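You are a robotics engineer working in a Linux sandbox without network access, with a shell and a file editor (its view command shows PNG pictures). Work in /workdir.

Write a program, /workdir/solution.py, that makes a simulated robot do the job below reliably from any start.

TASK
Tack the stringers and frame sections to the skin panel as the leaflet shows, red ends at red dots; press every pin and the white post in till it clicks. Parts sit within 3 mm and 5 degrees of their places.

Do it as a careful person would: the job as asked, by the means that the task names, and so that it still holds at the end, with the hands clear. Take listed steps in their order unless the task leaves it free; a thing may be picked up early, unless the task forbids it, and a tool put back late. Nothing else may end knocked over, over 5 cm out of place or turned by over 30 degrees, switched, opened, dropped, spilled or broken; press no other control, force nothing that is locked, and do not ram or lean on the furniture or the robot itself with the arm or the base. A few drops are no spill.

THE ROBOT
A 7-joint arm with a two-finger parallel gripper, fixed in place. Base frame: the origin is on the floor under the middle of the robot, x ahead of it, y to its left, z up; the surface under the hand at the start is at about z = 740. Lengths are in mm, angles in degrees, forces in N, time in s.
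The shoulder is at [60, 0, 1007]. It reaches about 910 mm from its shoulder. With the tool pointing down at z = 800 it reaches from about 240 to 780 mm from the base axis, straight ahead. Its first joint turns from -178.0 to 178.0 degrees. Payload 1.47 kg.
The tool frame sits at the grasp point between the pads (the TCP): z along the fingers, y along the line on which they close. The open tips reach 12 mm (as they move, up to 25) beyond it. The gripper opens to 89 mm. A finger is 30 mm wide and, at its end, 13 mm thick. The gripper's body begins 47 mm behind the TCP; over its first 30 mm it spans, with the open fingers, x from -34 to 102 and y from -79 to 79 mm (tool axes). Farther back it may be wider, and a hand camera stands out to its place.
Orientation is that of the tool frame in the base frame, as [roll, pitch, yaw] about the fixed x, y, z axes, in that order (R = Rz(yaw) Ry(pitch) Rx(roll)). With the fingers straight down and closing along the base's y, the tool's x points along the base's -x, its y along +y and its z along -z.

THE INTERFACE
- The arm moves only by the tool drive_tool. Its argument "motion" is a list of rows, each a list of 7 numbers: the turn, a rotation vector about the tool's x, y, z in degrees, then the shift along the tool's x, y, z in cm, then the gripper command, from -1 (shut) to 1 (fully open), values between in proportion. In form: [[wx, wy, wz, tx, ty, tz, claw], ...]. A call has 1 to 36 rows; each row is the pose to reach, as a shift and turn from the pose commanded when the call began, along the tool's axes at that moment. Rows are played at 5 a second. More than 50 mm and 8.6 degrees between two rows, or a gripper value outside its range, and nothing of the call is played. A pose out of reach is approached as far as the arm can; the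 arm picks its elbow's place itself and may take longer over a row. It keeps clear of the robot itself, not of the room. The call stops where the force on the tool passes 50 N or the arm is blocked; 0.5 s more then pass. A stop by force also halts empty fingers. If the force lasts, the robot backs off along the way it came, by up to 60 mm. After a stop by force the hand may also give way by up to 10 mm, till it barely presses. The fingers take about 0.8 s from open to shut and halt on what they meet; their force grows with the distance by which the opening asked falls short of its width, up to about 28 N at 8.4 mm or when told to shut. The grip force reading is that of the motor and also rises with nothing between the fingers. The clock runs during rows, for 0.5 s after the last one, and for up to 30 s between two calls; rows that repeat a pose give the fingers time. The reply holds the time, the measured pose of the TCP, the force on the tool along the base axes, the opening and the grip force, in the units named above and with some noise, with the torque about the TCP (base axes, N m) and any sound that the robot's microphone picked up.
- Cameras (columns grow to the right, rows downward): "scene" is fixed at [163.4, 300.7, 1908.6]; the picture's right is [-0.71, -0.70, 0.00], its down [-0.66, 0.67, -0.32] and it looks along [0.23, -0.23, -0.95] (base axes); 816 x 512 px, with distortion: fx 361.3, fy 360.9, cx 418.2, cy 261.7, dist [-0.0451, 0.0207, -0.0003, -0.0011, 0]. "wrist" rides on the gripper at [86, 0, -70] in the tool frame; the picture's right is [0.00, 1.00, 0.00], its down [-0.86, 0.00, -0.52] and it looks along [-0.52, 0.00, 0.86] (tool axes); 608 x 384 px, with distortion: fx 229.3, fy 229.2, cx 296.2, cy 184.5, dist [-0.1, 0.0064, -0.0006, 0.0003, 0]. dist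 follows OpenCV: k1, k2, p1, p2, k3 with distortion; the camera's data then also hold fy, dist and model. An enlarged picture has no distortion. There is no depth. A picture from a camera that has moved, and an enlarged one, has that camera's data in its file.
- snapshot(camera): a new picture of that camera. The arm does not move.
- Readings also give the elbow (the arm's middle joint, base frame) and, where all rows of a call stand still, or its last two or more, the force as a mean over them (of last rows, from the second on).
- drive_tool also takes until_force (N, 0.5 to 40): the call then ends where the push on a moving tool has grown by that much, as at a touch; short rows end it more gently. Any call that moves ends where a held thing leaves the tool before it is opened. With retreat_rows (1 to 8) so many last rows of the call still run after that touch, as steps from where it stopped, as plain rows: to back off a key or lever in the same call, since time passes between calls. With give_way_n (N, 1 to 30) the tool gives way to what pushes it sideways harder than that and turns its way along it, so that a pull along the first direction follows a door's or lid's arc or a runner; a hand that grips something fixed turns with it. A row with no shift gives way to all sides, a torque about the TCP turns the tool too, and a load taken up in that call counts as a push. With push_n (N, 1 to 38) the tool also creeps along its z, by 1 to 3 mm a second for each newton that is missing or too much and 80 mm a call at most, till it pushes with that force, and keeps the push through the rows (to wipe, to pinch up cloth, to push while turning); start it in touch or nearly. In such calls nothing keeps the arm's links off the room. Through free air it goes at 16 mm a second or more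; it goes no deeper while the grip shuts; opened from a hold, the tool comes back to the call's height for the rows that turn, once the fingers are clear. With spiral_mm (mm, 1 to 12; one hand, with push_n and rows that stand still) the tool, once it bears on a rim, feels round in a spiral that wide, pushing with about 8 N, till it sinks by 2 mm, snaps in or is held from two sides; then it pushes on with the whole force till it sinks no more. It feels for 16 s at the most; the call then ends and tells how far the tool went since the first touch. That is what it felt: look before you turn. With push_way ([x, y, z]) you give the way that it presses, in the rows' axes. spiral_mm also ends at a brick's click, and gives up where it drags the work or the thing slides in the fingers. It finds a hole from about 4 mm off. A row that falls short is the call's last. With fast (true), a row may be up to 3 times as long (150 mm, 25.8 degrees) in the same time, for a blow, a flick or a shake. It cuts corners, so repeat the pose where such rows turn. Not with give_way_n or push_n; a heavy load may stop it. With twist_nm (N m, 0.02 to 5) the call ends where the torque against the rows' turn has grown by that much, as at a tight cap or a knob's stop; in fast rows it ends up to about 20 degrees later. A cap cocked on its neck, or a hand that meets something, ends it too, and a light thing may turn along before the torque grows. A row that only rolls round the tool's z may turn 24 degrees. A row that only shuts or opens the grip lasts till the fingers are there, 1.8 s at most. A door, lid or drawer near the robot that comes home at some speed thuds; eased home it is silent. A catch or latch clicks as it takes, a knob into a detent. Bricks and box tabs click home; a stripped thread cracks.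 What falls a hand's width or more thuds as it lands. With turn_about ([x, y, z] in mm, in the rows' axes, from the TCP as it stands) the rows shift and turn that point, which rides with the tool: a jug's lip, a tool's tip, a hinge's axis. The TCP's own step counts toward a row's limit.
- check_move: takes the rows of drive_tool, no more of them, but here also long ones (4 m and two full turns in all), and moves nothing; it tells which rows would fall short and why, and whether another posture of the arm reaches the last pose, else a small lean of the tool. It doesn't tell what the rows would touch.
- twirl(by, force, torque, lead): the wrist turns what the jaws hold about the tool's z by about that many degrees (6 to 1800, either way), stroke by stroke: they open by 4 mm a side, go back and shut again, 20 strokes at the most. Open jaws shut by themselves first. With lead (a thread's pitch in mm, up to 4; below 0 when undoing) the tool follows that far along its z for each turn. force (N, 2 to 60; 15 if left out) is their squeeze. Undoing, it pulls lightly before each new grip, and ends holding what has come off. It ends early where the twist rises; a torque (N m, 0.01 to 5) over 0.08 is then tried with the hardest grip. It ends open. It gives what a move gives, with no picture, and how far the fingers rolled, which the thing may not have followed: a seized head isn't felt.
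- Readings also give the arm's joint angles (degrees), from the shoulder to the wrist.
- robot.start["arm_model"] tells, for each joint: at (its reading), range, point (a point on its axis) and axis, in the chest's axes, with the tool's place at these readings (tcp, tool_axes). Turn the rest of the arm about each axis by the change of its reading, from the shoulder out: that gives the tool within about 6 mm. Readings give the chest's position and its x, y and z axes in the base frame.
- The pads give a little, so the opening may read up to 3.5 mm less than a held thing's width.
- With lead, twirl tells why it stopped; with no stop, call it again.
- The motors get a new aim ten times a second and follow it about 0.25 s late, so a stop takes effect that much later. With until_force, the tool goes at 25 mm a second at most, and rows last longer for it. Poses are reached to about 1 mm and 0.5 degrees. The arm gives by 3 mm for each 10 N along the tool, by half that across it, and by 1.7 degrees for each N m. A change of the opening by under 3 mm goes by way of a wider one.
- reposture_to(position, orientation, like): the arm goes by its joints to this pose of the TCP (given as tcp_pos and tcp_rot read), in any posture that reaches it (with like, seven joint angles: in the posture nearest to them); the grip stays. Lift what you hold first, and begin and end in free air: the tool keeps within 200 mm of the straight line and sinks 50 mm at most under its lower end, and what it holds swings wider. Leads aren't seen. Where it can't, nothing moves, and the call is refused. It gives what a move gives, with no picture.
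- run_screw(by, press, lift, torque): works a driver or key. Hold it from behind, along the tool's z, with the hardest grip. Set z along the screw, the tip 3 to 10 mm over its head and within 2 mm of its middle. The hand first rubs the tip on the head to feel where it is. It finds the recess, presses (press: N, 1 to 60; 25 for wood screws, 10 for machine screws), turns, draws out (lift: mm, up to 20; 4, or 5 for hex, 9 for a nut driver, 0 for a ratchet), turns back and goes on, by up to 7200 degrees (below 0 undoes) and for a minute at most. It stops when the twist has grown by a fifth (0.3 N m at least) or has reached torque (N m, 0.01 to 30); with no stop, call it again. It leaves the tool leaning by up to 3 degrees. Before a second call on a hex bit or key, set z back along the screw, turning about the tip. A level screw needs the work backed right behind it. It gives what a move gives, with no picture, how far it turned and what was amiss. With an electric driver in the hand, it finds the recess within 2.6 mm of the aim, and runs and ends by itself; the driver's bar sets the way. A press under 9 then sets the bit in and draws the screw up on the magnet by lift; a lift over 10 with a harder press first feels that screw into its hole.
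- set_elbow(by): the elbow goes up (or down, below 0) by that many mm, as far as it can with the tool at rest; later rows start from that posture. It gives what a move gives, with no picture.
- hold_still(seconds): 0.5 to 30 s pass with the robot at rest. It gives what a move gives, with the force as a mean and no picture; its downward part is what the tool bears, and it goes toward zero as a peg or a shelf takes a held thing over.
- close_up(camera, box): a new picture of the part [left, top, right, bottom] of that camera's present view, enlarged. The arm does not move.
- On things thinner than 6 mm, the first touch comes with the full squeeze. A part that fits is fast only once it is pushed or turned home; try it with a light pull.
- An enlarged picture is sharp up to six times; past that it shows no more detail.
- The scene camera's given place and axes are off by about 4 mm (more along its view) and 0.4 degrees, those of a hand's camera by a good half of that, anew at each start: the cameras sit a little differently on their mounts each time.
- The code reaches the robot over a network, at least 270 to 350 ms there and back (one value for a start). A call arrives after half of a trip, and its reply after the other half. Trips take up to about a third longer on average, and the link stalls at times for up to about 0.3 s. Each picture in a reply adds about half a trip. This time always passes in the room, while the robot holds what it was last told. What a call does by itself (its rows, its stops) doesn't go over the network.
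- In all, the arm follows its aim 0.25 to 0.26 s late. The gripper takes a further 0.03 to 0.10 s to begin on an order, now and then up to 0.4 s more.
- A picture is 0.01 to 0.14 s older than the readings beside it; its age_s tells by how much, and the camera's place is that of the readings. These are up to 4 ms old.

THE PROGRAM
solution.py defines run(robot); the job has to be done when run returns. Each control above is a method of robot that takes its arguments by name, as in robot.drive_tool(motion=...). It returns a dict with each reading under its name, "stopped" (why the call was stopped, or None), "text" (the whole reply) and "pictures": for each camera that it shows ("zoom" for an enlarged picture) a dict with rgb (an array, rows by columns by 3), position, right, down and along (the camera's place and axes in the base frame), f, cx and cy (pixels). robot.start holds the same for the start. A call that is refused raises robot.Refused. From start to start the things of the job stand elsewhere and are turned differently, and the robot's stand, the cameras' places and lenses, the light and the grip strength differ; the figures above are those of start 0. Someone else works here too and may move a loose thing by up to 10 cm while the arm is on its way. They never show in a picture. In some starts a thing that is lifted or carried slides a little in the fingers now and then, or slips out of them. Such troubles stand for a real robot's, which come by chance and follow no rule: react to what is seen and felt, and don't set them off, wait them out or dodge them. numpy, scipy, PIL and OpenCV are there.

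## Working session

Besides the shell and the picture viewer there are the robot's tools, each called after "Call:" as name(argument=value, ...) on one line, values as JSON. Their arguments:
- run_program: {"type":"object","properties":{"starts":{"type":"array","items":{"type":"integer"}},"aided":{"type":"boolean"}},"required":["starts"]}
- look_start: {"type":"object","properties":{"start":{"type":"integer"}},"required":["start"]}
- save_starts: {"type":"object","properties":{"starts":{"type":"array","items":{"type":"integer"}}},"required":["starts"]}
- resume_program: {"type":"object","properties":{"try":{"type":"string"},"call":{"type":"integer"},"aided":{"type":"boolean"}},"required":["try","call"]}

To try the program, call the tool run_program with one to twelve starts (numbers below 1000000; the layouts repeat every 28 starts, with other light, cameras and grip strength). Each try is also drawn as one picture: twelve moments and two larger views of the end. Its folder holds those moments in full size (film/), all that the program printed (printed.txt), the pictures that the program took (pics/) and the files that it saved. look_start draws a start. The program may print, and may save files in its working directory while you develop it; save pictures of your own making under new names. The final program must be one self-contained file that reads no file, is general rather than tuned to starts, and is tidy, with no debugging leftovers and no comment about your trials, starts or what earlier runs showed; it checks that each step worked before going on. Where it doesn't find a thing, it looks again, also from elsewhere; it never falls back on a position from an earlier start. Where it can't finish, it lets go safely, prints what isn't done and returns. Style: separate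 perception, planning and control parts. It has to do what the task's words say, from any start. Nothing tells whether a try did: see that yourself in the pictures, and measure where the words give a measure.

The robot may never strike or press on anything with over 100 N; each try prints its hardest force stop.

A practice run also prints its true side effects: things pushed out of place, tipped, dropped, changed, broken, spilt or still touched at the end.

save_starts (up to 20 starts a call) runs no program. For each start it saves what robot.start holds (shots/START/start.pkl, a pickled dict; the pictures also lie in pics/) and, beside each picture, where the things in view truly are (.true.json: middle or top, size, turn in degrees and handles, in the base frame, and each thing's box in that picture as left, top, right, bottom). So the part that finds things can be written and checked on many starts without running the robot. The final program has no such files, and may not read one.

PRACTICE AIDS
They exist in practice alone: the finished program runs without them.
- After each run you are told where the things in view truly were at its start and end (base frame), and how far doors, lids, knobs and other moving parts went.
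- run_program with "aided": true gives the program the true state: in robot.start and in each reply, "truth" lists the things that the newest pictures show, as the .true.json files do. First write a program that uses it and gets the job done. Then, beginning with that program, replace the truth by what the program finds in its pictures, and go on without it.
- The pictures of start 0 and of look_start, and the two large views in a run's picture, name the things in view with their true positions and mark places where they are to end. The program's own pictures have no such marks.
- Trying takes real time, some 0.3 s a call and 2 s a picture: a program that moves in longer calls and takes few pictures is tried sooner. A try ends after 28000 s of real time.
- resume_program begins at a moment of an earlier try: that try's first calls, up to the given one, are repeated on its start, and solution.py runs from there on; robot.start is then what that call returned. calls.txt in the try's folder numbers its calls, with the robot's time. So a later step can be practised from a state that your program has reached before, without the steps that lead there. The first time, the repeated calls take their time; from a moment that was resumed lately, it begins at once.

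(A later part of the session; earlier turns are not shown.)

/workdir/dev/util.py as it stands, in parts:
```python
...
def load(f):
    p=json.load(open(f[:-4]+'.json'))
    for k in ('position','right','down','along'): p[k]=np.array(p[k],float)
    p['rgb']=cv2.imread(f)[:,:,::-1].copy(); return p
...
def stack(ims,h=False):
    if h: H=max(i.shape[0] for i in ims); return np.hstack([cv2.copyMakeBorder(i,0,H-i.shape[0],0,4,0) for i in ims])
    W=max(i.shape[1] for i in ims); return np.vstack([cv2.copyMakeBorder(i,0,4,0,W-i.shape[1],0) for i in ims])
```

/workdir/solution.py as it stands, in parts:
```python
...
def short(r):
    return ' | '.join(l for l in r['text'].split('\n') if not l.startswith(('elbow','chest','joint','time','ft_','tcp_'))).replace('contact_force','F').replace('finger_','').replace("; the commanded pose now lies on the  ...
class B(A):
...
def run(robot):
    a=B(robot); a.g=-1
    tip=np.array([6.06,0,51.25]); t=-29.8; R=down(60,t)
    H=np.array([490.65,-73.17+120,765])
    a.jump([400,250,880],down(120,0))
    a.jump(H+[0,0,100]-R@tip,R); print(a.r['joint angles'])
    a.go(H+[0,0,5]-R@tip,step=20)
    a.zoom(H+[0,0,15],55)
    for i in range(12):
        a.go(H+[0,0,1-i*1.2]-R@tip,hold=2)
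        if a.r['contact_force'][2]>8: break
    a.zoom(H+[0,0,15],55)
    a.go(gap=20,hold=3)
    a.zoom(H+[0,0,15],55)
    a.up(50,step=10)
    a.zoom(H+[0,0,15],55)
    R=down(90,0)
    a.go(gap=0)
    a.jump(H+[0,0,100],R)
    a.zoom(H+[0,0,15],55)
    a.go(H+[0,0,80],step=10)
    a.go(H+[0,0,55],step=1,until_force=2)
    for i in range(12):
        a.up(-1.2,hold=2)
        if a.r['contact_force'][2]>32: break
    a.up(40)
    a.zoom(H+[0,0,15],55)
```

```bash
cd /workdir; d=$(ls -d runs/* | tail -1); head -c 2600 $d/printed.txt | cut -c1-220; python3 dev/sheet.py last 4 0.7 1-200
```

```text
JUMP [400. 250. 880.] err [-0.5  0.  -0.1] [0.09 0.05 0.  ] F: [0.2, -0.5, 0.2] | gap: 13.5 | force: 28.1
JUMP [480.5  29.3 912.5] err [-0.  -1.  -0.2] [-0.09  0.05  0.  ] F: [-0.3, 0.4, -0.5] | gap: 13.0 | force: 28.0
[-1.8, -11.3, -4.4, 143.8, 40.7, 42.3, 84.3]
GO [480.5  29.3 817.5] err [-0.2  0.3 -0.3] [0.  0.  0.1] F: [-0.1, 0.2, 0.4] | gap: 13.0 | force: 27.7
GO [480.5  29.3 813.5] err [-0.2  0.1  0.1] [0.  0.  0.1] F: [0.7, -0.5, -0.4] | mean force: [-0.01, 0.17, -0.41] | gap: 13.0 | force: 28.0
GO [480.5  29.3 812.3] err [-0.  -0.   0.2] [0.  0.  0.1] F: [0.3, 0.3, -0.3] | mean force: [0.07, 0.48, -0.02] | gap: 13.0 | force: 27.0
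GO [480.5  29.3 811.1] err [-0.2 -0.2  0.2] [0.  0.  0.1] F: [-0.6, 0.1, 0.2] | mean force: [-0.22, -0.05, 0.05] | gap: 13.0 | force: 28.0
GO [480.5  29.3 809.9] err [-0.2  0.1  0.3] [0.  0.  0.1] F: [-0.3, 0.2, -0.1] | mean force: [0.2, -0.18, -0.01] | gap: 13.0 | force: 27.7
GO [480.5  29.3 808.7] err [ 0.2 -0.1  0.8] [ 0.04 -0.13  0.05] F: [0.6, -0.1, 0.0] | mean force: [0.61, -0.17, 0.45] | gap: 13.0 | force: 28.1
GO [480.5  29.3 807.5] err [ 0.2 -0.   0.9] [ 0.09 -0.05  0.1 ] F: [0.0, 0.3, 1.7] | mean force: [0.17, 0.13, 1.92] | gap: 13.0 | force: 28.1
GO [480.5  29.3 806.3] err [0.1 0.2 1.2] [ 0.09 -0.05  0.1 ] F: [-0.1, 0.8, 2.8] | mean force: [-0.37, 0.19, 2.88] | gap: 13.0 | force: 27.7
GO [480.5  29.3 805.1] err [0.1 0.2 1.3] [ 0.09 -0.05  0.1 ] F: [-0.6, 0.8, 3.6] | mean force: [-0.3, 0.38, 3.05] | gap: 13.0 | force: 27.9
GO [480.5  29.3 803.9] err [ 0.1 -0.   1.3] [ 0.09 -0.05  0.1 ] F: [-0.7, 0.7, 3.1] | mean force: [-0.43, 0.17, 3.42] | gap: 13.0 | force: 27.8
GO [480.5  29.3 802.7] err [ 0.1 -0.1  1.4] [ 0.09 -0.05  0.  ] F: [-0.9, -0.4, 3.5] | mean force: [-0.31, 0.29, 3.24] | gap: 13.0 | force: 28.2
GO [480.5  29.3 801.5] err [ 0.2 -0.1  2.2] [ 0.17 -0.1   0.1 ] F: [-0.3, -0.3, 4.1] | mean force: [-0.8, 0.41, 4.35] | gap: 13.0 | force: 28.2
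GO [480.5  29.3 800.3] err [ 0.5 -0.   2.5] [ 0.17 -0.1   0.1 ] F: [-1.4, 1.0, 6.4] | mean force: [-1.56, 0.27, 6.24] | gap: 13.0 | force: 28.2
GO [480.5  29.3 800.3] err [ 0.2 -0.   2.5] [ 0.26 -0.15  0.1 ] F: [-0.8, -0.2, -0.5] | mean force: [-0.68, 0.63, 0.54] | gap: 20.5 | force: 0.1
GO [480.5  29.3 850.3] err [-0.2 -0.5  0.7] [-0.09  0.05  0.1 ] F: [1.2, -0.8, 0.3] | gap: 20.9 | force: 0.1
GO [480.5  29.3 850.3] err [-0.1 -0.4  0.5] [-0.04  0.13  0.15] F: [0.1, 0.1, 0.5] | mean force: [0.23, 0.01, -0.28] | gap: 0.1 | force: 22.5
JUMP [490.6  46.8 865. ] err [0.2 0.4 0. ] [0.2 0.  0.2] F: [0.2, 0.1, 0.1] | gap: 0.1 | force: 22.6
GO [490.6  46.8 845. ] err [-0.  -0
```

View /workdir/pics/sheet.png

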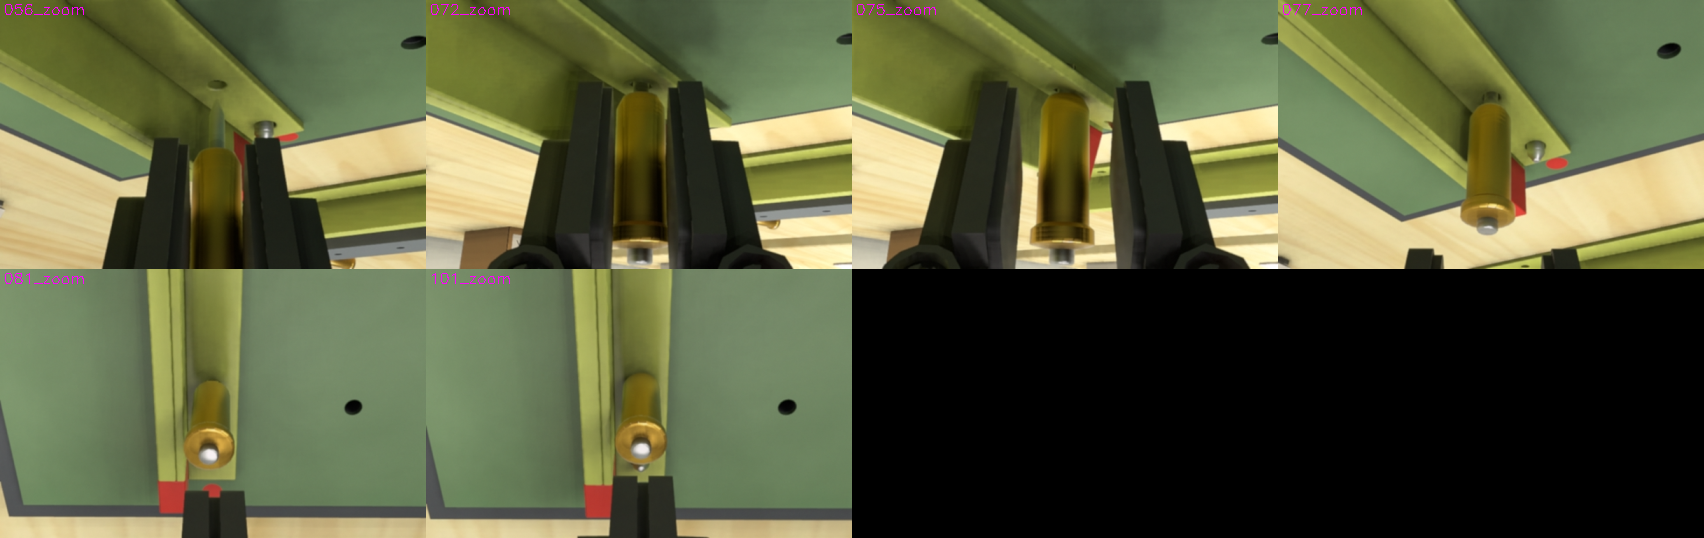

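```bash
cd /workdir
cat > src/00_head.py <<'E'
"""Tack two stringers and two frame sections to the skin panel, then set the white post.

Parts of this file: geometry, the drawing of the workpiece and its bench, perception,
planning, control, and the job itself. Lengths are in mm, angles in radians unless a
name or a docstring says degrees, forces in N.
"""
import itertools
from dataclasses import dataclass, field

import cv2
import numpy as np
from scipy.optimize import least_squares
from scipy.spatial.transform import Rotation


class Trouble(Exception):
    """A step did not work; the caller may look again and retry."""


# ======================================================================================
# Geometry
# ======================================================================================

UP = np.array([0.0, 0.0, 1.0])
DEG = np.pi / 180


def unit(v):
    v = np.asarray(v, float)
    return v / (np.linalg.norm(v, axis=-1, keepdims=True) + 1e-12)


def heading(angle):
    """Level unit vectors at these bearings."""
    return np.stack([np.cos(angle), np.sin(angle), np.zeros_like(angle, float)], -1)


def bearing(v):
    return np.arctan2(v[1], v[0])


def wrap(angle):
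    return (angle + np.pi) % (2 * np.pi) - np.pi


def rot_y(angle):
    a = np.asarray(angle, float)
    c, s, o, i = np.cos(a), np.sin(a), np.zeros_like(a), np.ones_like(a)
    return np.stack([c, o, s, o, i, o, -s, o, c], -1).reshape(a.shape + (3, 3))


def rot_z(angle):
    a = np.asarray(angle, float)
    c, s, o, i = np.cos(a), np.sin(a), np.zeros_like(a), np.ones_like(a)
    return np.stack([c, -s, o, s, c, o, o, o, i], -1).reshape(a.shape + (3, 3))


def turn(rotvec):
    return Rotation.from_rotvec(rotvec).as_matrix()


def turn_between(a, b):
    """The least turn that takes direction a to direction b."""
    axis = np.cross(a, b)
    return turn(unit(axis) * np.arctan2(np.linalg.norm(axis), np.dot(a, b)))


def attitude(facing, tilt=0.0, lean=0.0):
    """Tool axes with the camera toward a bearing, raised by tilt, and leaning sideways."""
    return rot_z(facing) @ turn([lean, 0, 0]) @ rot_y(-tilt) @ np.diag([1.0, -1.0, -1.0])


class Pose:
    """A place p and axes R (columns). Calling it maps local points to the parent frame."""

    def __init__(self, p=(0, 0, 0), R=None):
        self.p = np.array(p, float)
        self.R = np.eye(3) if R is None else np.array(R, float)

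    def __call__(self, points):
        return np.asarray(points, float) @ self.R.T + self.p

    def __matmul__(self, other):
        return Pose(self(other.p), self.R @ other.R)

    def local(self, points):
        return (np.asarray(points, float) - self.p) @ self.R

    def inverse(self):
        return Pose(-self.p @ self.R, self.R.T)

    def shifted(self, by):
        return Pose(self.p + by, self.R)

    def raised(self, by):
        return self.shifted(UP * by)

    def nudged(self, step):
        """Shifted by step[:3] and turned by step[3:], both along its own axes."""
        return self @ Pose(step[:3], turn(step[3:6]))

    def offset(self, other):
        """Shift and rotation vector from this pose to another, along its own axes."""
        return self.local(other.p), Rotation.from_matrix(self.R.T @ other.R).as_rotvec()

    @property
    def axis(self):
        return self.R[:, 0]


def pose_along(p, axis):
    """A pose with its x along axis and its y level."""
    x = unit(axis)
    y = unit(np.cross(UP, x)) if abs(x[2]) < 0.9999 else np.array([0.0, 1.0, 0.0])
    y = unit(y - x * (x @ y))
    return Pose(p, np.column_stack([x, y, np.cross(x, y)]))


@dataclass
class Solid:
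    """A box, or a cylinder along its x, by its middle and half sizes."""
    pose: Pose
    half: np.ndarray
    round: bool = False

    def at(self, pose):
        return Solid(pose @ self.pose, self.half, self.round)

    def corners(self):
        """Points whose convex hull is the solid."""
        if self.round:
            a = np.arange(12) * np.pi / 6
            shape = [(x, y, z) for x in (-1, 1) for y, z in zip(np.cos(a), np.sin(a))]
        else:
            shape = list(itertools.product((-1, 1), repeat=3))
        return self.pose(np.array(shape) * self.half)


def box(x, y, z):
    """A box from its spans."""
    spans = np.array([x, y, z], float)
    return Solid(Pose(spans.mean(1)), np.ptp(spans, axis=1) / 2)


def rod(x, radius):
    return Solid(Pose([np.mean(x), 0, 0]), np.array([np.ptp(x) / 2, radius, radius]), True)


def shell(x, y, z, step):
    """Points on the faces of a box given by its spans."""
    axes = [np.linspace(a, b, int(np.ceil(abs(b - a) / step)) + 1) for a, b in (x, y, z)]
    grid = np.stack(np.meshgrid(*axes, indexing="ij"), -1)
    inner = np.zeros(grid.shape[:3], bool)
    inner[1:-1, 1:-1, 1:-1] = True
    return grid[~inner]


E
cat > src/10_drawing.py <<'E'
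# ======================================================================================
# The drawing: parts, panel and bench
# ======================================================================================
# Panel frame: origin in the middle of the skin, x toward the leaflet, y to the left.

@dataclass(eq=False)
class PinKind:
    """A turned part. Its x runs from the head to the point; outline lists (x, radius)."""
    name: str
    outline: list
    shoulder: float
    solids: list
    holes: list
    seat: float

    @property
    def head(self):
        return self.outline[0][0]

    @property
    def point(self):
        return self.outline[-1][0]

    @property
    def radius(self):
        return max(r for _, r in self.outline)


@dataclass(eq=False)
class BarKind:
    """A Z-section. Its x runs along its holes, away from the red end; y is toward the web."""
    name: str
    half_length: float
    height: float
    flange: float
    edge: float
    web: tuple
    lip: float
    feet: list
    holes: list
    places: list

    @property
    def solids(self):
        along = (-self.half_length, self.half_length)
        return ([box(foot, (self.edge, self.web[1]), (0, self.flange)) for foot in self.feet]
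                + [box(along, self.web, (0, self.height)),
                   box(along, (self.web[0], self.lip), (self.height - 3, self.height))])

    @property
    def spine(self):
        """The y midway between the two faces that the fingers grip."""
        return (self.web[0] + self.lip) / 2

    @property
    def cap(self):
        """The middle of the top of the red end."""
        return np.array([7 - self.half_length, self.spine, self.height])


def tack_pin(name, shank, holes, seat):
    outline = [(-25, 6.5), (-24.5, 7), (-21, 7), (-20, 6), (7, 6), (11, 4.5),
               (11, shank), (20.5, shank), (25, 0.5)]
    solids = [rod((-25, -21), 7), rod((-21, 11), 6), rod((11, 25), shank)]
    return PinKind(name, outline, 11, solids, holes, seat)


STRINGER = BarKind("stringer", 160, 22, 2, -8.5, (9, 12), 18.7, [(-160, 160)],
                   [(-150, 3.2), (-120, 2.6), (0, 2.6), (120, 2.6), (150, 3.2)],
                   [Pose([x, 0, 0], rot_z(-np.pi / 2)) for x in (50, -50)])
FRAME = BarKind("frame section", 115, 40, 2.5, -11, (19, 22), 29,
                [(-115, -64), (-26.5, 36.5), (73, 115)],
                [(-108, 3.3), (-88, 3.4), (0, 3.4), (88, 3.4), (108, 3.3)],
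                [Pose([0, y, 0]) for y in (65, -65)])
GOLD = tack_pin("gold pin", 2.0, [(x, y) for x in (50, -50) for y in (120, 0, -120)],
                STRINGER.flange)
BLACK = tack_pin("black pin", 2.8, [(x, y) for y in (65, -65) for x in (88, 0, -88)],
                 FRAME.flange)
POST = PinKind("white post",
               [(-21, 8.5), (-20.5, 9), (-18, 9), (-15.5, 6.5), (3.5, 6.5), (5.5, 9), (9, 9),
                (9, 2.9), (17, 2.9), (21, 1)],
               9, [rod((-21, -17), 9), rod((-17, 5), 6.5), rod((5, 9), 9), rod((9, 21), 2.9)],
               [(0, 130)], 0.0)
PIN_KINDS = (GOLD, BLACK, POST)

SKIN_HOLES = np.array([(x, y, 0) for kind in PIN_KINDS for x, y in kind.holes], float)
RED_DOTS = np.array([(50, 165, 0), (-50, 165, 0), (-121, 65, 0), (-121, -65, 0)], float)
DOWELS = [place([kind.holes[end][0], 0, 0])
          for kind in (STRINGER, FRAME) for place in kind.places for end in (0, -1)]
SKIN_HALF = (125, 175)
BENCH_Z = -22.0
BENCH_X, BENCH_Y = (-200, 470), (-650, 650)
NOMINAL_BENCH_HEIGHT = 740.0

PANEL_BASE = box((-131, 131), (-181, 181), (BENCH_Z, 0))
RACKS = [box((-125, 125), (y - 19, y + 19), (BENCH_Z, BENCH_Z + 18)) for y in (380, -380)] + [
    box((-154, -116), (-289, -251), (BENCH_Z, BENCH_Z + 18))]
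LEAFLET = box((0, 300), (-270, 270), (0, 335)).at(Pose([250, 0, BENCH_Z], rot_y(35 * DEG)))
SURROUNDINGS = [
    box((325, 460), (-585, -445), (BENCH_Z, BENCH_Z + 40)),
    box((335, 460), (410, 560), (BENCH_Z, BENCH_Z + 60)),
    box((480, 900), (-2000, 2000), (BENCH_Z, 1500)),
    box((-200, 480), (720, 1500), (BENCH_Z, 80)),
    box((-200, 480), (-1500, -720), (BENCH_Z, 80))]


@dataclass(eq=False)
class Thing:
    """A part somewhere on the bench."""
    kind: object
    pose: Pose
    placed: bool = False
    failures: int = 0
    tried: list = field(default_factory=list)

    @property
    def solids(self):
        return [solid.at(self.pose) for solid in self.kind.solids]


E
cat > src/40_kinematics.py <<'E'
# ======================================================================================
# Planning: the arm and its hand
# ======================================================================================

FINGER_HALF_WIDTH = 15.0
WIDEST_GAP = 88.0


def finger_reach(gap):
    """How far the fingertips stand beyond the TCP; they move on an arc."""
    return 25.2 - 55 + np.sqrt(55 ** 2 - (gap / 2 - 9.5) ** 2)


def finger_points(gap):
    """Points on both fingers in the tool frame."""
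    wide, face, tip = (-FINGER_HALF_WIDTH, FINGER_HALF_WIDTH), gap / 2, finger_reach(gap)
    one = np.vstack([shell(wide, (face, face + 13), (tip - 18, tip), 3.4),
                     shell(wide, (face, face + 14), (tip - 42, tip - 23), 7),
                     shell((-14, 14), (face, face + 32), (tip - 72, tip - 50), 12)])
    return np.vstack([one, one * [1, -1, 1]])


HAND_POINTS = np.vstack([
    shell((-28, 30), (-53, 53), (-160, -48), 18),
    shell((-7, 7), (-88, 88), (-97, -50), 16),
    shell((-58, -32), (-20, 20), (-124, -86), 13),
    Pose([94, 0, -85], rot_y(-31 * DEG))(shell((-13, 13), (-14, 14), (-13, 13), 9)),
    np.linspace([38, 0, -128], [82, 0, -98], 5)])


class Kinematics:
    """The arm as a z-y-z-y-z-y-z chain, with its link offsets taken from the robot's model."""

    def __init__(self, start):
        model = start["arm_model"]
        chest = Pose(start["chest position"], np.array(start["chest axes"]).T)
        self.low, self.high = np.radians(model["range"]).T
        upright, joints = Pose(), []
        for point, axis, angle in zip(model["point"], model["axis"], np.radians(model["at"])):
            joints.append(upright(point))
            undo = turn(-angle * unit(axis))
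            upright = upright @ Pose(point - undo @ point, undo)
        tool = upright @ Pose(model["tcp"], np.array(model["tool_axes"]).T)
        in_plane = np.array([1.0, 0.0, 1.0])
        self.shoulder = chest(joints[0])
        self.upper = (joints[3] - joints[0]) * in_plane
        self.fore = (joints[5] - joints[3]) * in_plane
        self.hand = (tool.p - joints[5]) * in_plane
        self.mount = tool.R.round()

    def links(self, q):
        """Elbow, wrist, wrist axis, TCP and tool axes for an array of postures."""
        upper = rot_z(q[:, 0]) @ rot_y(q[:, 1]) @ rot_z(q[:, 2])
        fore = upper @ rot_y(q[:, 3])
        hand = fore @ rot_z(q[:, 4]) @ rot_y(q[:, 5])
        elbow = self.shoulder + upper @ self.upper
        wrist = elbow + fore @ self.fore
        tool = hand @ rot_z(q[:, 6]) @ self.mount
        return elbow, wrist, hand[:, :, 1], wrist + hand @ self.hand, tool

    def tool(self, q):
        *_, p, R = self.links(q[None])
        return Pose(p[0], R[0])

    def postures(self, pose):
        """Joint angles that reach a pose: a closed-form solution for each last-joint angle."""
        q7 = np.arange(-171, 172, 1.5) * DEG
        hand = pose.R @ self.mount.T @ rot_z(-q7)
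        span = pose.p - hand @ self.hand - self.shoulder
        a, b = np.linalg.norm(self.upper), np.linalg.norm(self.fore)
        bend = ((span ** 2).sum(1) - a * a - b * b) / (2 * a * b)
        q7, hand, span, bend = (x[abs(bend) < 1] for x in (q7, hand, span, bend))
        q4 = np.arctan2(*self.upper[::2]) - np.arctan2(*self.fore[::2]) + np.arccos(bend)
        folded = self.upper + rot_y(q4) @ self.fore
        splay = q4 - np.arctan2(folded[:, 0], folded[:, 2])
        line = unit(span)
        side = np.cross(line, hand[:, :, 1])
        swivel = (-np.cos(splay) * (line * hand[:, :, 1]).sum(1)
                  / (np.sin(splay) * np.linalg.norm(side, axis=1) + 1e-12))
        q7, hand, q4, splay, line, side, swivel = (
            x[abs(swivel) <= 1] for x in (q7, hand, q4, splay, line, unit(side), swivel))
        found = []
        for sign in (1, -1):
            hinge = (swivel[:, None] * side
                     + sign * np.sqrt(1 - swivel ** 2)[:, None] * np.cross(line, side))
            along = np.cos(splay)[:, None] * line + np.sin(splay)[:, None] * np.cross(hinge, line)
            fore = np.stack([np.cross(hinge, along), hinge, along], -1)
            upper, wrist = fore @ rot_y(-q4), fore.transpose(0, 2, 1) @ hand
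            q1 = np.arctan2(upper[:, 1, 2], upper[:, 0, 2])
            q2 = np.arccos(np.clip(upper[:, 2, 2], -1, 1))
            q3 = np.arctan2(upper[:, 2, 1], -upper[:, 2, 0])
            q5 = np.arctan2(-wrist[:, 0, 1], wrist[:, 1, 1])
            q6 = np.arctan2(-wrist[:, 2, 0], wrist[:, 2, 2])
            found += [np.c_[q1, q2, q3, q4, q5, q6, q7],
                      np.c_[wrap(q1 + np.pi), -q2, wrap(q3 + np.pi), q4, q5, q6, q7]]
        q = np.vstack(found)
        return q[((q > self.low + 4 * DEG) & (q < self.high - 4 * DEG)).all(1)]

    def strain(self, q):
        """How awkward each posture is: elbow swung out, joints near their ends, arm taut."""
        def over(value, limit):
            return np.maximum(0, value - limit * DEG)
        size = abs(q)
        return (0.5 * size[:, 2] + 2 * over(size[:, 2], 50) + 0.15 * size[:, 4]
                + 1.5 * over(size[:, 4], 110) + 4 * over(size[:, 6], 150)
                + 2 * over(size[:, 0], 100) + 2 * over(-q[:, 1], 25) + 2 * over(q[:, 1], 90)
                + 2.5 * over(-q[:, 3], -50) + 4 * over(q[:, 3], 155)
                + 1.5 * over(-q[:, 5], -20) + 3 * over(q[:, 5], 125))

    def spheres(self, q):
        """Middles (postures x spheres x 3) and radii of spheres that cover the links."""
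        elbow, wrist, axis, tcp, R = self.links(q)
        middles = ([(self.shoulder + elbow) / 2]
                   + [elbow + (wrist - elbow) * t for t in (0, 0.25, 0.5, 0.75)]
                   + [wrist + axis * s for s in (-45, 45)]
                   + [tcp - R[:, :, 2] * s for s in (250, 215, 180)])
        return np.stack(middles, 1), np.array([75, 75, 75, 75, 75, 56, 56, 50, 48, 48.0])

    def folded_on_itself(self, q):
        """Whether the hand or wrist comes near the arm's own column, upper arm or forearm."""
        elbow, wrist, _, tcp, R = self.links(q)
        marks = np.array([(0, 0, 10), (0, 45, -70), (0, -45, -70), (75, 0, -90), (0, 0, -160)])
        hand = tcp[:, None] + marks @ R.transpose(0, 2, 1)
        foot = np.broadcast_to(self.shoulder - 270 * UP, elbow.shape)
        top = np.broadcast_to(self.shoulder, elbow.shape)
        near = np.zeros(len(q), bool)
        for a, b, room in ((foot, top, 125), (top, elbow, 125),
                           (elbow, elbow + 0.8 * (wrist - elbow), 105)):
            line, offset = (b - a)[:, None], hand - a[:, None]
            t = np.clip((offset * line).sum(2) / (line * line).sum(2), 0, 1)
            near |= np.linalg.norm(offset - t[..., None] * line, axis=2).min(1) < room
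        return near | (q[:, 3] > 168 * DEG)


class Obstacles:
    """A set of solids above the bench top, for distance queries."""

    def __init__(self, solids, floor):
        self.floor = floor
        self.middle = np.array([s.pose.p for s in solids])
        self.axes = np.array([s.pose.R for s in solids])
        self.half = np.array([s.half for s in solids])
        self.round = np.array([s.round for s in solids])

    def _distances(self, points, which):
        d = abs((points[None] - self.middle[which, None]) @ self.axes[which])
        rods = self.round[which]
        d[rods, :, 1] = np.hypot(d[rods, :, 1], d[rods, :, 2])
        d[rods, :, 2] = -1e3
        d -= self.half[which, None]
        return np.linalg.norm(np.maximum(d, 0), axis=2) + np.minimum(d.max(2), 0)

    def distance(self, points, beyond=30.0, floor=True):
        """Distance of each point from the nearest solid, capped at `beyond`."""
        flat = points.reshape(-1, 3)
        middle = (flat.min(0) + flat.max(0)) / 2
        size = np.linalg.norm(flat - middle, axis=1).max()
        every = np.arange(len(self.half))
        near = every[self._distances(middle[None], every)[:, 0] < size + beyond]
        d = np.minimum(flat[:, 2] - self.floor if floor else np.full(len(flat), beyond), beyond)
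        if len(near):
            d = np.minimum(d, self._distances(flat, near).min(0))
        return d.reshape(points.shape[:-1])


E
cat > src/45_paths.py <<'E'
# ======================================================================================
# Planning: postures, paths and viewpoints
# ======================================================================================

JOINT_EFFORT = np.array([1.0, 1.0, 0.7, 0.7, 0.6, 0.6, 0.45])


class Bench:
    """What is known of the bench: the panel's pose and every part on it."""

    def __init__(self, panel=None):
        self.panel = panel
        self.things = []

    @property
    def top(self):
        return self.panel.p[2] + BENCH_Z if self.panel else NOMINAL_BENCH_HEIGHT

    def of(self, kind, placed=None):
        return [t for t in self.things if t.kind is kind and placed in (None, t.placed)]

    def fixtures(self):
        dowels = [box((x - 3, x + 3), (y - 3, y + 3), (0, 11)) for x, y, _ in DOWELS]
        return [s.at(self.panel) for s in [PANEL_BASE, LEAFLET] + RACKS + SURROUNDINGS + dowels]

    def obstacles(self, without=()):
        if self.panel is None:
            unknown = box((-2000, 2000), (-2000, 2000), (0, self.top + 100))
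            return Obstacles([unknown], -np.inf)
        loose = [s for thing in self.things if thing not in without for s in thing.solids]
        return Obstacles(self.fixtures() + loose, self.top)


class Planner:
    """Finds postures and joint paths that keep the arm clear of given obstacles."""

    def __init__(self, kinematics, obstacles, load=None):
        self.kin = kinematics
        self.obstacles = obstacles
        coarse = shell((-15, 15), (-58, 58), (-45, 25), 15)
        self.outline = np.vstack([HAND_POINTS, coarse] + ([] if load is None else [load]))

    def arm_clear(self, q):
        middles, radii = self.kin.spheres(q)
        room = (self.obstacles.distance(middles, beyond=100) - radii).min(1)
        return (room > 8) & ~self.kin.folded_on_itself(q)

    def hand_room(self, pose):
        return self.obstacles.distance(pose(self.outline)).min()

    def posture(self, pose, near=None, then=(), pull=0.35):
        """The best (posture, cost) at a pose from which straight moves reach `then`."""
        q = self.kin.postures(pose)
        if not len(q):
            return None, np.inf
        cost = self.kin.strain(q)
        if near is not None:
            cost = cost + pull * np.linalg.norm((q - near) * JOINT_EFFORT, axis=1)
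        best = np.argsort(cost)[::2][:40]
        q, cost = q[best], cost[best]
        cost[~self.arm_clear(q)] = np.inf
        last = q
        for later in then:
            options = self.kin.postures(later)
            if not len(options) or cost.min() == np.inf:
                return None, np.inf
            change = abs(last[:, None] - options[None]).max(2)
            last = options[(change + 0.1 * self.kin.strain(options)).argmin(1)]
            cost = cost + 0.5 * self.kin.strain(last)
            cost[(change.min(1) > 32 * DEG) | ~self.arm_clear(last)] = np.inf
        return (q[cost.argmin()], cost.min()) if cost.min() < np.inf else (None, np.inf)

    def hop_clear(self, a, b):
        """Whether a straight move of the joints is clear and keeps near the tool's line."""
        steps = int(abs((b - a) * JOINT_EFFORT).max() / (4 * DEG)) + 3
        t = np.linspace(0, 1, steps)[:, None]
        q = a + (b - a) * t
        *_, p, R = self.kin.links(q)
        if (np.linalg.norm(p - p[0] - (p[-1] - p[0]) * t, axis=1).max() > 130
                or p[:, 2].min() < min(p[0, 2], p[-1, 2]) - 30
                or p[:, 2].max() > max(p[0, 2], p[-1, 2]) + 60
                or not self.arm_clear(q[1:-1]).all()):
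            return False
        room = [self.hand_room(Pose(*place)) for place in zip(p, R)]
        return min(room[1:-1]) >= min(14, room[0] - 1, room[-1] - 1)

    def path(self, a, b, depth=3):
        """Postures that lead from a to b, or None."""
        if self.hop_clear(a, b):
            return [b]
        if depth == 0:
            return None
        middle = (a + b) / 2
        start, end, halfway = self.kin.tool(a), self.kin.tool(b), self.kin.tool(middle)
        on_line = (start.p + end.p) / 2
        upright = turn_between(halfway.R[:, 2], -UP) @ halfway.R
        attempts = 0
        for lift, R, blend in itertools.product((0, 45, 100, 180), (halfway.R, upright), (0, 1)):
            place = on_line + blend * (halfway.p - on_line) * [1, 1, 0] + lift * UP
            if self.hand_room(Pose(place, R)) < 25:
                continue
            via, _ = self.posture(Pose(place, R), middle, pull=3)
            if via is None or abs(via - middle).max() > 60 * DEG:
                continue
            first = self.path(a, via, depth - 1)
            second = first and self.path(via, b, depth - 1)
            if second:
                return first + second
            attempts += 1
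            if attempts > depth:
                break
        return None

    def viewpoints(self, mount, target, distance, near, toward=UP, facings=None, slack=35 * DEG):
        """(pose, posture) pairs, best first, that see a target from about a given direction.

        The target appears somewhat above the picture's middle, clear of the fingers.
        """
        inward = unit((self.kin.shoulder - target) * [1, 1, 0])
        sight = mount.R @ unit([0, -0.22, 1])
        level = np.arctan2(-sight[0], sight[2])
        found = []
        for give in np.arange(0, slack + 0.01, 12 * DEG):
            back = unit(toward + inward * np.tan(give))
            for facing in np.arange(12) * 30 * DEG if facings is None else facings:
                R = turn_between(UP, back) @ attitude(facing, level)
                pose = Pose(target + back * distance - R @ mount.p, R)
                q, cost = self.posture(pose, near)
                if q is not None and self.hand_room(pose) > 16:
                    found.append((cost + 2.5 * give, pose, q))
            if len(found) >= 3 and min(f[0] for f in found) < 2.5 * give + 1.2:
                break
        return [f[1:] for f in sorted(found, key=lambda f: f[0])]


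E
cat > src/60_arm.py <<'E'
# ======================================================================================
# Control: the arm, the gripper and the hand camera
# ======================================================================================

class Arm:
    """Moves the robot and keeps track of where it has been told to be."""

    def __init__(self, robot):
        self.robot = robot
        self.kin = Kinematics(robot.start)
        self.reading = robot.start
        self.aim = self.pose
        self.opening = self.gap
        self.heard = ""

    @property
    def pose(self):
        angles = Rotation.from_euler("xyz", self.reading["tcp_rot"], degrees=True)
        return Pose(self.reading["tcp_pos"], angles.as_matrix())

    @property
    def joints(self):
        return np.radians(self.reading["joint angles"])

    @property
    def gap(self):
        return self.reading["finger_gap"]

    @property
    def force(self):
        return np.array(self.reading.get("mean force") or self.reading["contact_force"])

    def _note(self, reply):
        self.reading = reply
        self.heard += str(reply.get("heard") or "")
        return reply["stopped"]

    def _rows(self, goal, step, opening):
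        shift, twist = self.aim.offset(goal)
        count = int(max(np.linalg.norm(shift) / step, np.linalg.norm(twist) / (7 * DEG))) + 1
        count = min(count, 32)
        claw = float(np.clip((opening + 0.3) / 44.4 - 1, -1, 1)) if opening > 0 else -1.0
        return [[*(twist * t / DEG).tolist(), *(shift * t / 10).tolist(), claw]
                for t in np.arange(1, count + 1) / count]

    def can_slide(self, goal):
        reply = self.robot.check_move(motion=self._rows(goal, 20, self.opening))
        return not reply.get("would fall short")

    def slide(self, goal, step=30.0, opening=None, rest=0, **options):
        """Move the tool straight to a pose. Returns why it stopped early, or None."""
        if opening is not None:
            self.opening = opening
        rows = self._rows(goal, step, self.opening)
        stopped = self._note(self.robot.drive_tool(motion=rows + rows[-1:] * rest, **options))
        astray = np.linalg.norm(self.pose.p - goal.p) > 2.5 and np.linalg.norm(self.force) < 3
        self.aim = self.pose if stopped or astray or "push_n" in options else goal
        return stopped

    def grip(self, opening):
        self.slide(self.aim, opening=opening, rest=1)

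    def hop(self, q, pose=None):
        """Go by the joints to a posture. Returns False if the robot refuses."""
        pose = pose or self.kin.tool(q)
        try:
            stopped = self._note(self.robot.reposture_to(
                position=pose.p.tolist(), like=np.degrees(q).tolist(),
                orientation=Rotation.from_matrix(pose.R).as_euler("xyz", degrees=True).tolist()))
        except self.robot.Refused:
            return False
        self.aim = self.pose if stopped else pose
        if stopped:
            raise Trouble(f"a move was stopped: {stopped}")
        return True

    def travel(self, planner, pose, q):
        """Go through free air to a pose and posture, in shorter hops where one is refused."""
        path = planner.path(self.joints, q)
        if path is None:
            raise Trouble("no clear path")
        for _ in range(16):
            if self.hop(path[0], pose if len(path) == 1 else None):
                path.pop(0)
                if not path:
                    return
            elif abs(path[0] - self.joints).max() < 15 * DEG:
                break
            else:
                path.insert(0, (self.joints + path[0]) / 2)
        raise Trouble("the arm refuses the path")


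class HandCamera:
    """Takes enlarged pictures with the wrist camera and corrects their given pose."""

    def __init__(self, arm):
        self.arm = arm
        self.lens = arm.robot.start["pictures"]["wrist"]
        self.mount = arm.pose.inverse() @ View(self.lens).camera
        self.correction = Pose()

    def shoot(self, points):
        """A picture just wide enough for these points."""
        whole = View(self.lens)
        whole.camera = self.arm.pose @ self.mount
        size = np.array(whole.rgb.shape[1::-1], float)
        seen = np.clip(whole.project(points), 0, size)
        low, high = seen.min(0), seen.max(0)
        half = size / 2 * np.clip(((high - low) / size).max(), 1 / 6, 1)
        middle = np.clip((low + high) / 2, half, size - half)
        corners = np.r_[np.ceil(middle - half), np.floor(middle + half)].astype(int)
        reply = self.arm.robot.close_up(camera="wrist", box=corners.tolist())
        return View(reply["pictures"]["zoom"], self.correction, self.arm.pose, self.arm.gap)


E
cat > src/20_view.py <<'E'
# ======================================================================================
# Perception: pictures
# ======================================================================================

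class View:
    """A picture with its camera, and the hand's state if the camera rides on the hand."""

    def __init__(self, picture, correction=None, tool=None, gap=None):
        self.rgb = np.asarray(picture["rgb"])[..., :3].astype(np.float32)
        u, _, v = np.linalg.svd(np.array([picture[k] for k in ("right", "down", "along")]).T)
        self.given = Pose(picture["position"], u @ v)
        self.camera = self.given @ (correction or Pose())
        self.focal = np.array([picture["f"], picture.get("fy", picture["f"])], float)
        self.centre = np.array([picture["cx"], picture["cy"]], float) - 0.25
        self.bulge = list(picture.get("dist", (0, 0)))[:2]
        self.tool, self.gap = tool, gap

    def project(self, points, camera=None):
        local = (camera or self.camera).local(points)
        flat = local[..., :2] / np.maximum(local[..., 2:], 1e-3)
        r2 = np.minimum((flat ** 2).sum(-1, keepdims=True), 3.5)
        return self.centre + self.focal * flat * (1 + r2 * (self.bulge[0] + r2 * self.bulge[1]))

    def rays(self, pixels):
        """Unit rays in the base frame through pixels of an undistorted picture."""
        flat = (np.asarray(pixels, float) - self.centre) / self.focal
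        return unit(np.concatenate([flat, np.ones_like(flat[..., :1])], -1) @ self.camera.R.T)

    def on_level(self, pixels, z):
        rays = self.rays(pixels)
        return self.camera.p + rays * (z - self.camera.p[2]) / np.minimum(rays[..., 2:], -1e-3)

    def scale(self, point):
        """Pixels per mm at a point."""
        return self.focal[0] / self.camera.local(point)[2]

    def read(self, image, pixels, outside=np.nan):
        """Interpolated values of an image, of this picture's size, at these pixels."""
        shape = pixels.shape[:-1]
        flat = np.clip(pixels.reshape(-1, 2), -9e3, 9e3).astype(np.float32)
        count = len(flat)
        rows = np.resize(flat, (count // 1024 + 1, 1024, 2))
        values = cv2.remap(image, rows, None, cv2.INTER_LINEAR, borderValue=(outside,) * 4)
        return values.reshape((-1,) + image.shape[2:])[:count].reshape(shape + image.shape[2:])

    def sample(self, image, points, outside=np.nan):
        return self.read(image, self.project(points), outside)

    def cover(self, hulls, grow=0):
        """Mask of the pixels covered by the convex hulls of some point sets."""
        mask = np.zeros(self.rgb.shape[:2], np.uint8)
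        for points in hulls:
            points = points[self.camera.local(points)[:, 2] > 5]
            if len(points) > 2:
                outline = cv2.convexHull(np.clip(self.project(points), -2e4, 2e4).astype(np.float32))
                cv2.fillConvexPoly(mask, np.round(outline * 8).astype(np.int32), 1, shift=3)
        return cv2.dilate(mask, disc(grow)) > 0

    def hand_mask(self, grow=4):
        """Mask of the pixels in which the hand sees itself."""
        if self.tool is None:
            return np.zeros(self.rgb.shape[:2], bool)
        face, tip = self.gap / 2, finger_reach(self.gap)
        parts = [box((-30, 33), (-56, 56), (-66, -47))]
        for side in (1, -1):
            parts += [box((-16, 16), (side * face, side * (face + 14)), (tip - 45, tip)),
                      box((-15, 15), (side * face, side * (face + 36)), (-60, tip - 42))]
        return self.cover([part.at(self.tool).corners() for part in parts], grow)


def disc(radius):
    size = 2 * int(round(radius)) + 1
    return cv2.getStructuringElement(cv2.MORPH_ELLIPSE, (size, size))


def level_grid(frame, x, y, step, z=0.0):
    """Points (rows along x, columns along y) on a level of a frame."""
    xs, ys = np.meshgrid(np.arange(x[0], x[1] + step / 2, step),
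                         np.arange(y[0], y[1] + step / 2, step), indexing="ij")
    return frame(np.stack([xs, ys, np.full_like(xs, z, float)], -1))


def blobs(mask):
    """Pixel index arrays (rows, columns) of a mask's connected parts, largest first."""
    count, labels, stats, _ = cv2.connectedComponentsWithStats(mask.astype(np.uint8))
    order = 1 + np.argsort(-stats[1:, cv2.CC_STAT_AREA])
    return [np.nonzero(labels == i) for i in order[:min(count, 80)]]


def is_green(rgb):
    r, g, b = np.moveaxis(rgb, -1, 0)
    return (g > 1.13 * r + 2) & (g > 1.1 * b + 2)


def is_red(rgb):
    r, g, b = np.moveaxis(rgb, -1, 0)
    return (r > 1.6 * g + 8) & (r > 1.5 * b) & (g < 1.45 * b + 12)


def find_hole(view, frame, radius, search):
    """Middle of a dark round hole near the origin of a frame, in its xy plane, or None."""
    step = radius / 10
    reach = search + 1.8 * radius
    grid = level_grid(frame, (-reach, reach), (-reach, reach), step)
    patch = view.sample(np.log(view.rgb[..., 1] + 12), grid)
    hidden = view.sample(view.hand_mask().astype(np.float32), grid, 1.0) > 0
    patch[hidden] = np.nan
    if np.isnan(patch).mean() > 0.6:
        return None
    r = np.hypot(*np.mgrid[-17:18, -17:18])
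    model = np.clip(r - 9.5, 0, 1).astype(np.float32)
    lost = cv2.matchTemplate(np.isnan(patch).astype(np.float32), (r < 14).astype(np.float32),
                             cv2.TM_CCORR) > 0.5
    patch = np.nan_to_num(patch, nan=float(np.nanmedian(patch)))
    fit = cv2.matchTemplate(patch, cv2.GaussianBlur(model, (0, 0), 1.2), cv2.TM_CCOEFF_NORMED)
    fit[lost] = 0
    i, j = np.unravel_index(fit.argmax(), fit.shape)
    if fit[i, j] < 0.6 or not (0 < i < fit.shape[0] - 1 and 0 < j < fit.shape[1] - 1):
        return None
    window = patch[i:i + 35, j:j + 35]
    if np.median(window[r > 12]) - np.median(window[r < 7]) < 0.15:
        return None
    di, dj = peak(fit[i - 1:i + 2, j]), peak(fit[i, j - 1:j + 2])
    return grid[i + 17, j + 17] + frame.R @ [di * step, dj * step, 0]


def peak(three):
    """Offset of a parabola's top from the middle one of three samples."""
    a, b, c = three
    return np.clip((a - c) / (2 * np.minimum(a - 2 * b + c, -1e-9)), -1, 1)


E
cat > src/25_panel.py <<'E'
# ======================================================================================
# Perception: the panel, and the hand camera's true mounting
# ======================================================================================

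def green_patch(views, z):
    """Points of the largest green area that the views show on a level, within reach."""
    grid = level_grid(Pose(), (-500, 1000), (-900, 900), 3, z)
    green = np.zeros(grid.shape[:2], bool)
    for view in views:
        green |= is_green(view.sample(view.rgb, grid, 0.0))
    green &= np.linalg.norm(grid[..., :2], axis=-1) < 950
    parts = blobs(cv2.morphologyEx(green.astype(np.uint8), cv2.MORPH_OPEN, disc(5)))
    return grid[parts[0]] if parts and len(parts[0][0]) > 600 else None


def find_panel(view, z):
    """The panel's pose from a view of all of it: its green oblong, turned by the red dots."""
    patch = green_patch([view], z)
    if patch is None:
        return None
    middle, size, angle = cv2.minAreaRect(patch[:, :2].astype(np.float32))
    if abs(np.sort(size) - 2 * np.array(SKIN_HALF)).max() > 25:
        return None
    across = angle * DEG + (0 if size[0] < size[1] else np.pi / 2)
    red = is_red(view.rgb).astype(np.float32)

    def dots_seen(pose):
        return sum(view.sample(red, level_grid(pose @ Pose(dot), (-10, 10), (-10, 10), 1), 0.0)
                   .max() > 0.5 for dot in RED_DOTS)
    pose = max((Pose([*middle, z], rot_z(across + half)) for half in (0, np.pi)), key=dots_seen)
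    return pose if dots_seen(pose) >= 2 else None


def calibrate(views, panel, search):
    """Fit the panel's pose and the camera's mounting error to the skin's holes in all views.

    Returns the pose, the correction and the typical residual in mm.
    """
    sightings = []
    for view in views:
        found = [(hole, find_hole(view, panel @ Pose(hole), 2.6, search)) for hole in SKIN_HOLES]
        found = [(hole, view.project(seen)) for hole, seen in found if seen is not None]
        if len(found) >= 3:
            sightings.append((view, *map(np.array, zip(*found))))
    if not sightings:
        raise Trouble("the skin's holes are not seen")

    def unpack(x):
        return panel.nudged(np.r_[x[:3], 0, 0, x[3] / 200]), Pose(x[4:7], turn(x[7:] / 200))

    def errors(x):
        pose, correction = unpack(x)
        return np.concatenate([
            (view.project(pose(holes), view.given @ correction) - pixels).ravel()
            / view.scale(pose.p) for view, holes, pixels in sightings])

    def with_prior(x):
        return np.r_[errors(x), x[4:7] * 0.04, x[7:] * 0.1]
    x = least_squares(with_prior, np.zeros(10)).x
    x = least_squares(with_prior, x, loss="cauchy", f_scale=0.25).x
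    return (*unpack(x), float(np.median(abs(errors(x)))))


E
cat > dev/build.sh <<'E'
#!/bin/bash
# build.sh [extra files...]: src/*.py + extras -> solution.py ; also dev/lib.py for offline use
cd /workdir; cat src/*.py > dev/lib.py; cat src/*.py "$@" > solution.py; python3 -m py_compile solution.py && wc -l solution.py
E
chmod +x dev/build.sh; dev/build.sh; cd dev; python3 - <<'E'
from lib import *
import pickle,json,time
np.set_printoptions(suppress=True,precision=1,linewidth=150)
for i in list(range(14))+[28,34,35,56]:
    s=pickle.load(open(f'../shots/{i}/start.pkl','rb'))
    t=json.load(open(f'../shots/{i}/pics/000_scene.true.json'))['things']; f=[x for x in t if x['name'].startswith('frame')][0]
    a=np.radians(f['yaw']+90); o=np.array(f['centre'])-35*heading(a)+236*heading(a+np.pi/2)
    V=[View(s['pictures'][k]) for k in ('scene','wrist')]
    t0=time.time(); g=green_patch(V,762); K=Kinematics(s); q=np.radians(s['joint angles'])
    print(i,(g.mean(0)-o)[:2],len(g),[None if (p:=find_panel(v,762)) is None else ((p.p-o)[:2],round(bearing(p.axis)/DEG,1)) for v in V],K.tool(q).p-s['tcp_pos'],round(time.time()-t0,2))
E
```

```text
888 solution.py
0 [-6.6 -2.1] 10262 [None, (array([1. , 2.5]), np.float64(-0.0))] [0.4 0.3 0.1] 0.5
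1 [  7.2 -18.1] 8928 [None, (array([-2.5, -3. ]), np.float64(-0.0))] [0.4 0.2 0.7] 0.29
2 [ 0.5 -1.7] 9443 [None, (array([-0.5, -2. ]), np.float64(-0.0))] [ 0.5  0.9 -0.1] 0.27
3 [ -1.5 -13.9] 9517 [None, None] [0.4 0.4 0.5] 0.28
4 [ 0.3 -3.4] 9720 [None, (array([ 1. , -3.5]), np.float64(0.0))] [-0.1  0.1  0.1] 0.27
5 [1.1 0. ] 9622 [None, (array([-2.5, -2. ]), np.float64(-0.0))] [0.4 0.2 0.2] 0.28
6 [ 68.8 -77. ] 3525 [None, None] [ 0.7 -0.3  1. ] 0.28
7 [-1.6 -5.1] 9573 [(array([-2.5,  1.5]), np.float64(-0.0)), (array([-1., -9.]), np.float64(-0.0))] [-0.2  0.2 -0.2] 0.41
8 [ 29.9 -38.3] 5917 [None, None] [-0.1 -0.   0.4] 0.31
9 [ 21.7 -38.8] 7145 [None, (array([-0.5, -6. ]), np.float64(-0.0))] [ 0.4 -0.2 -0. ] 0.31
10 [-3.3  1.3] 9741 [None, (array([-3.6,  1.1]), np.float64(45.0))] [ 0.6 -0.1  0.2] 0.36
11 [1.4 3.5] 9658 [(array([3.5, 0. ]), np.float64(-0.0)), (array([-2.5,  4.5]), np.float64(-0.0))] [-0.4  0.2 -0.1] 0.37
12 [-0.5 -1.5] 9583 [None, (array([-2.5, -0. ]), np.float64(-0.0))] [ 0.2 -0.5  0. ] 0.38
13 [-0.4  0.3] 9750 [None, (array([-0.5, -1.5]), np.float64(-0.0))] [-0.   0.1 -0. ] 0.38
28 [1.4 3. ] 10172 [None, (array([-0.5,  5.5]), np.float64(0.0))] [ 0.1  0.2 -0.1] 0.39
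34 [41.8 -9.9] 6822 [None, None] [-0.1 -0.4  0.2] 0.32
35 [-5.8 -0.8] 8827 [None, (array([-1.,  6.]), np.float64(-0.0))] [ 0.4 -0.1  0. ] 0.29
56 [-1.3  4.5] 10053 [None, (array([-5.,  1.]), np.float64(-0.0))] [-0.   0.9 -0.1] 0.34
```

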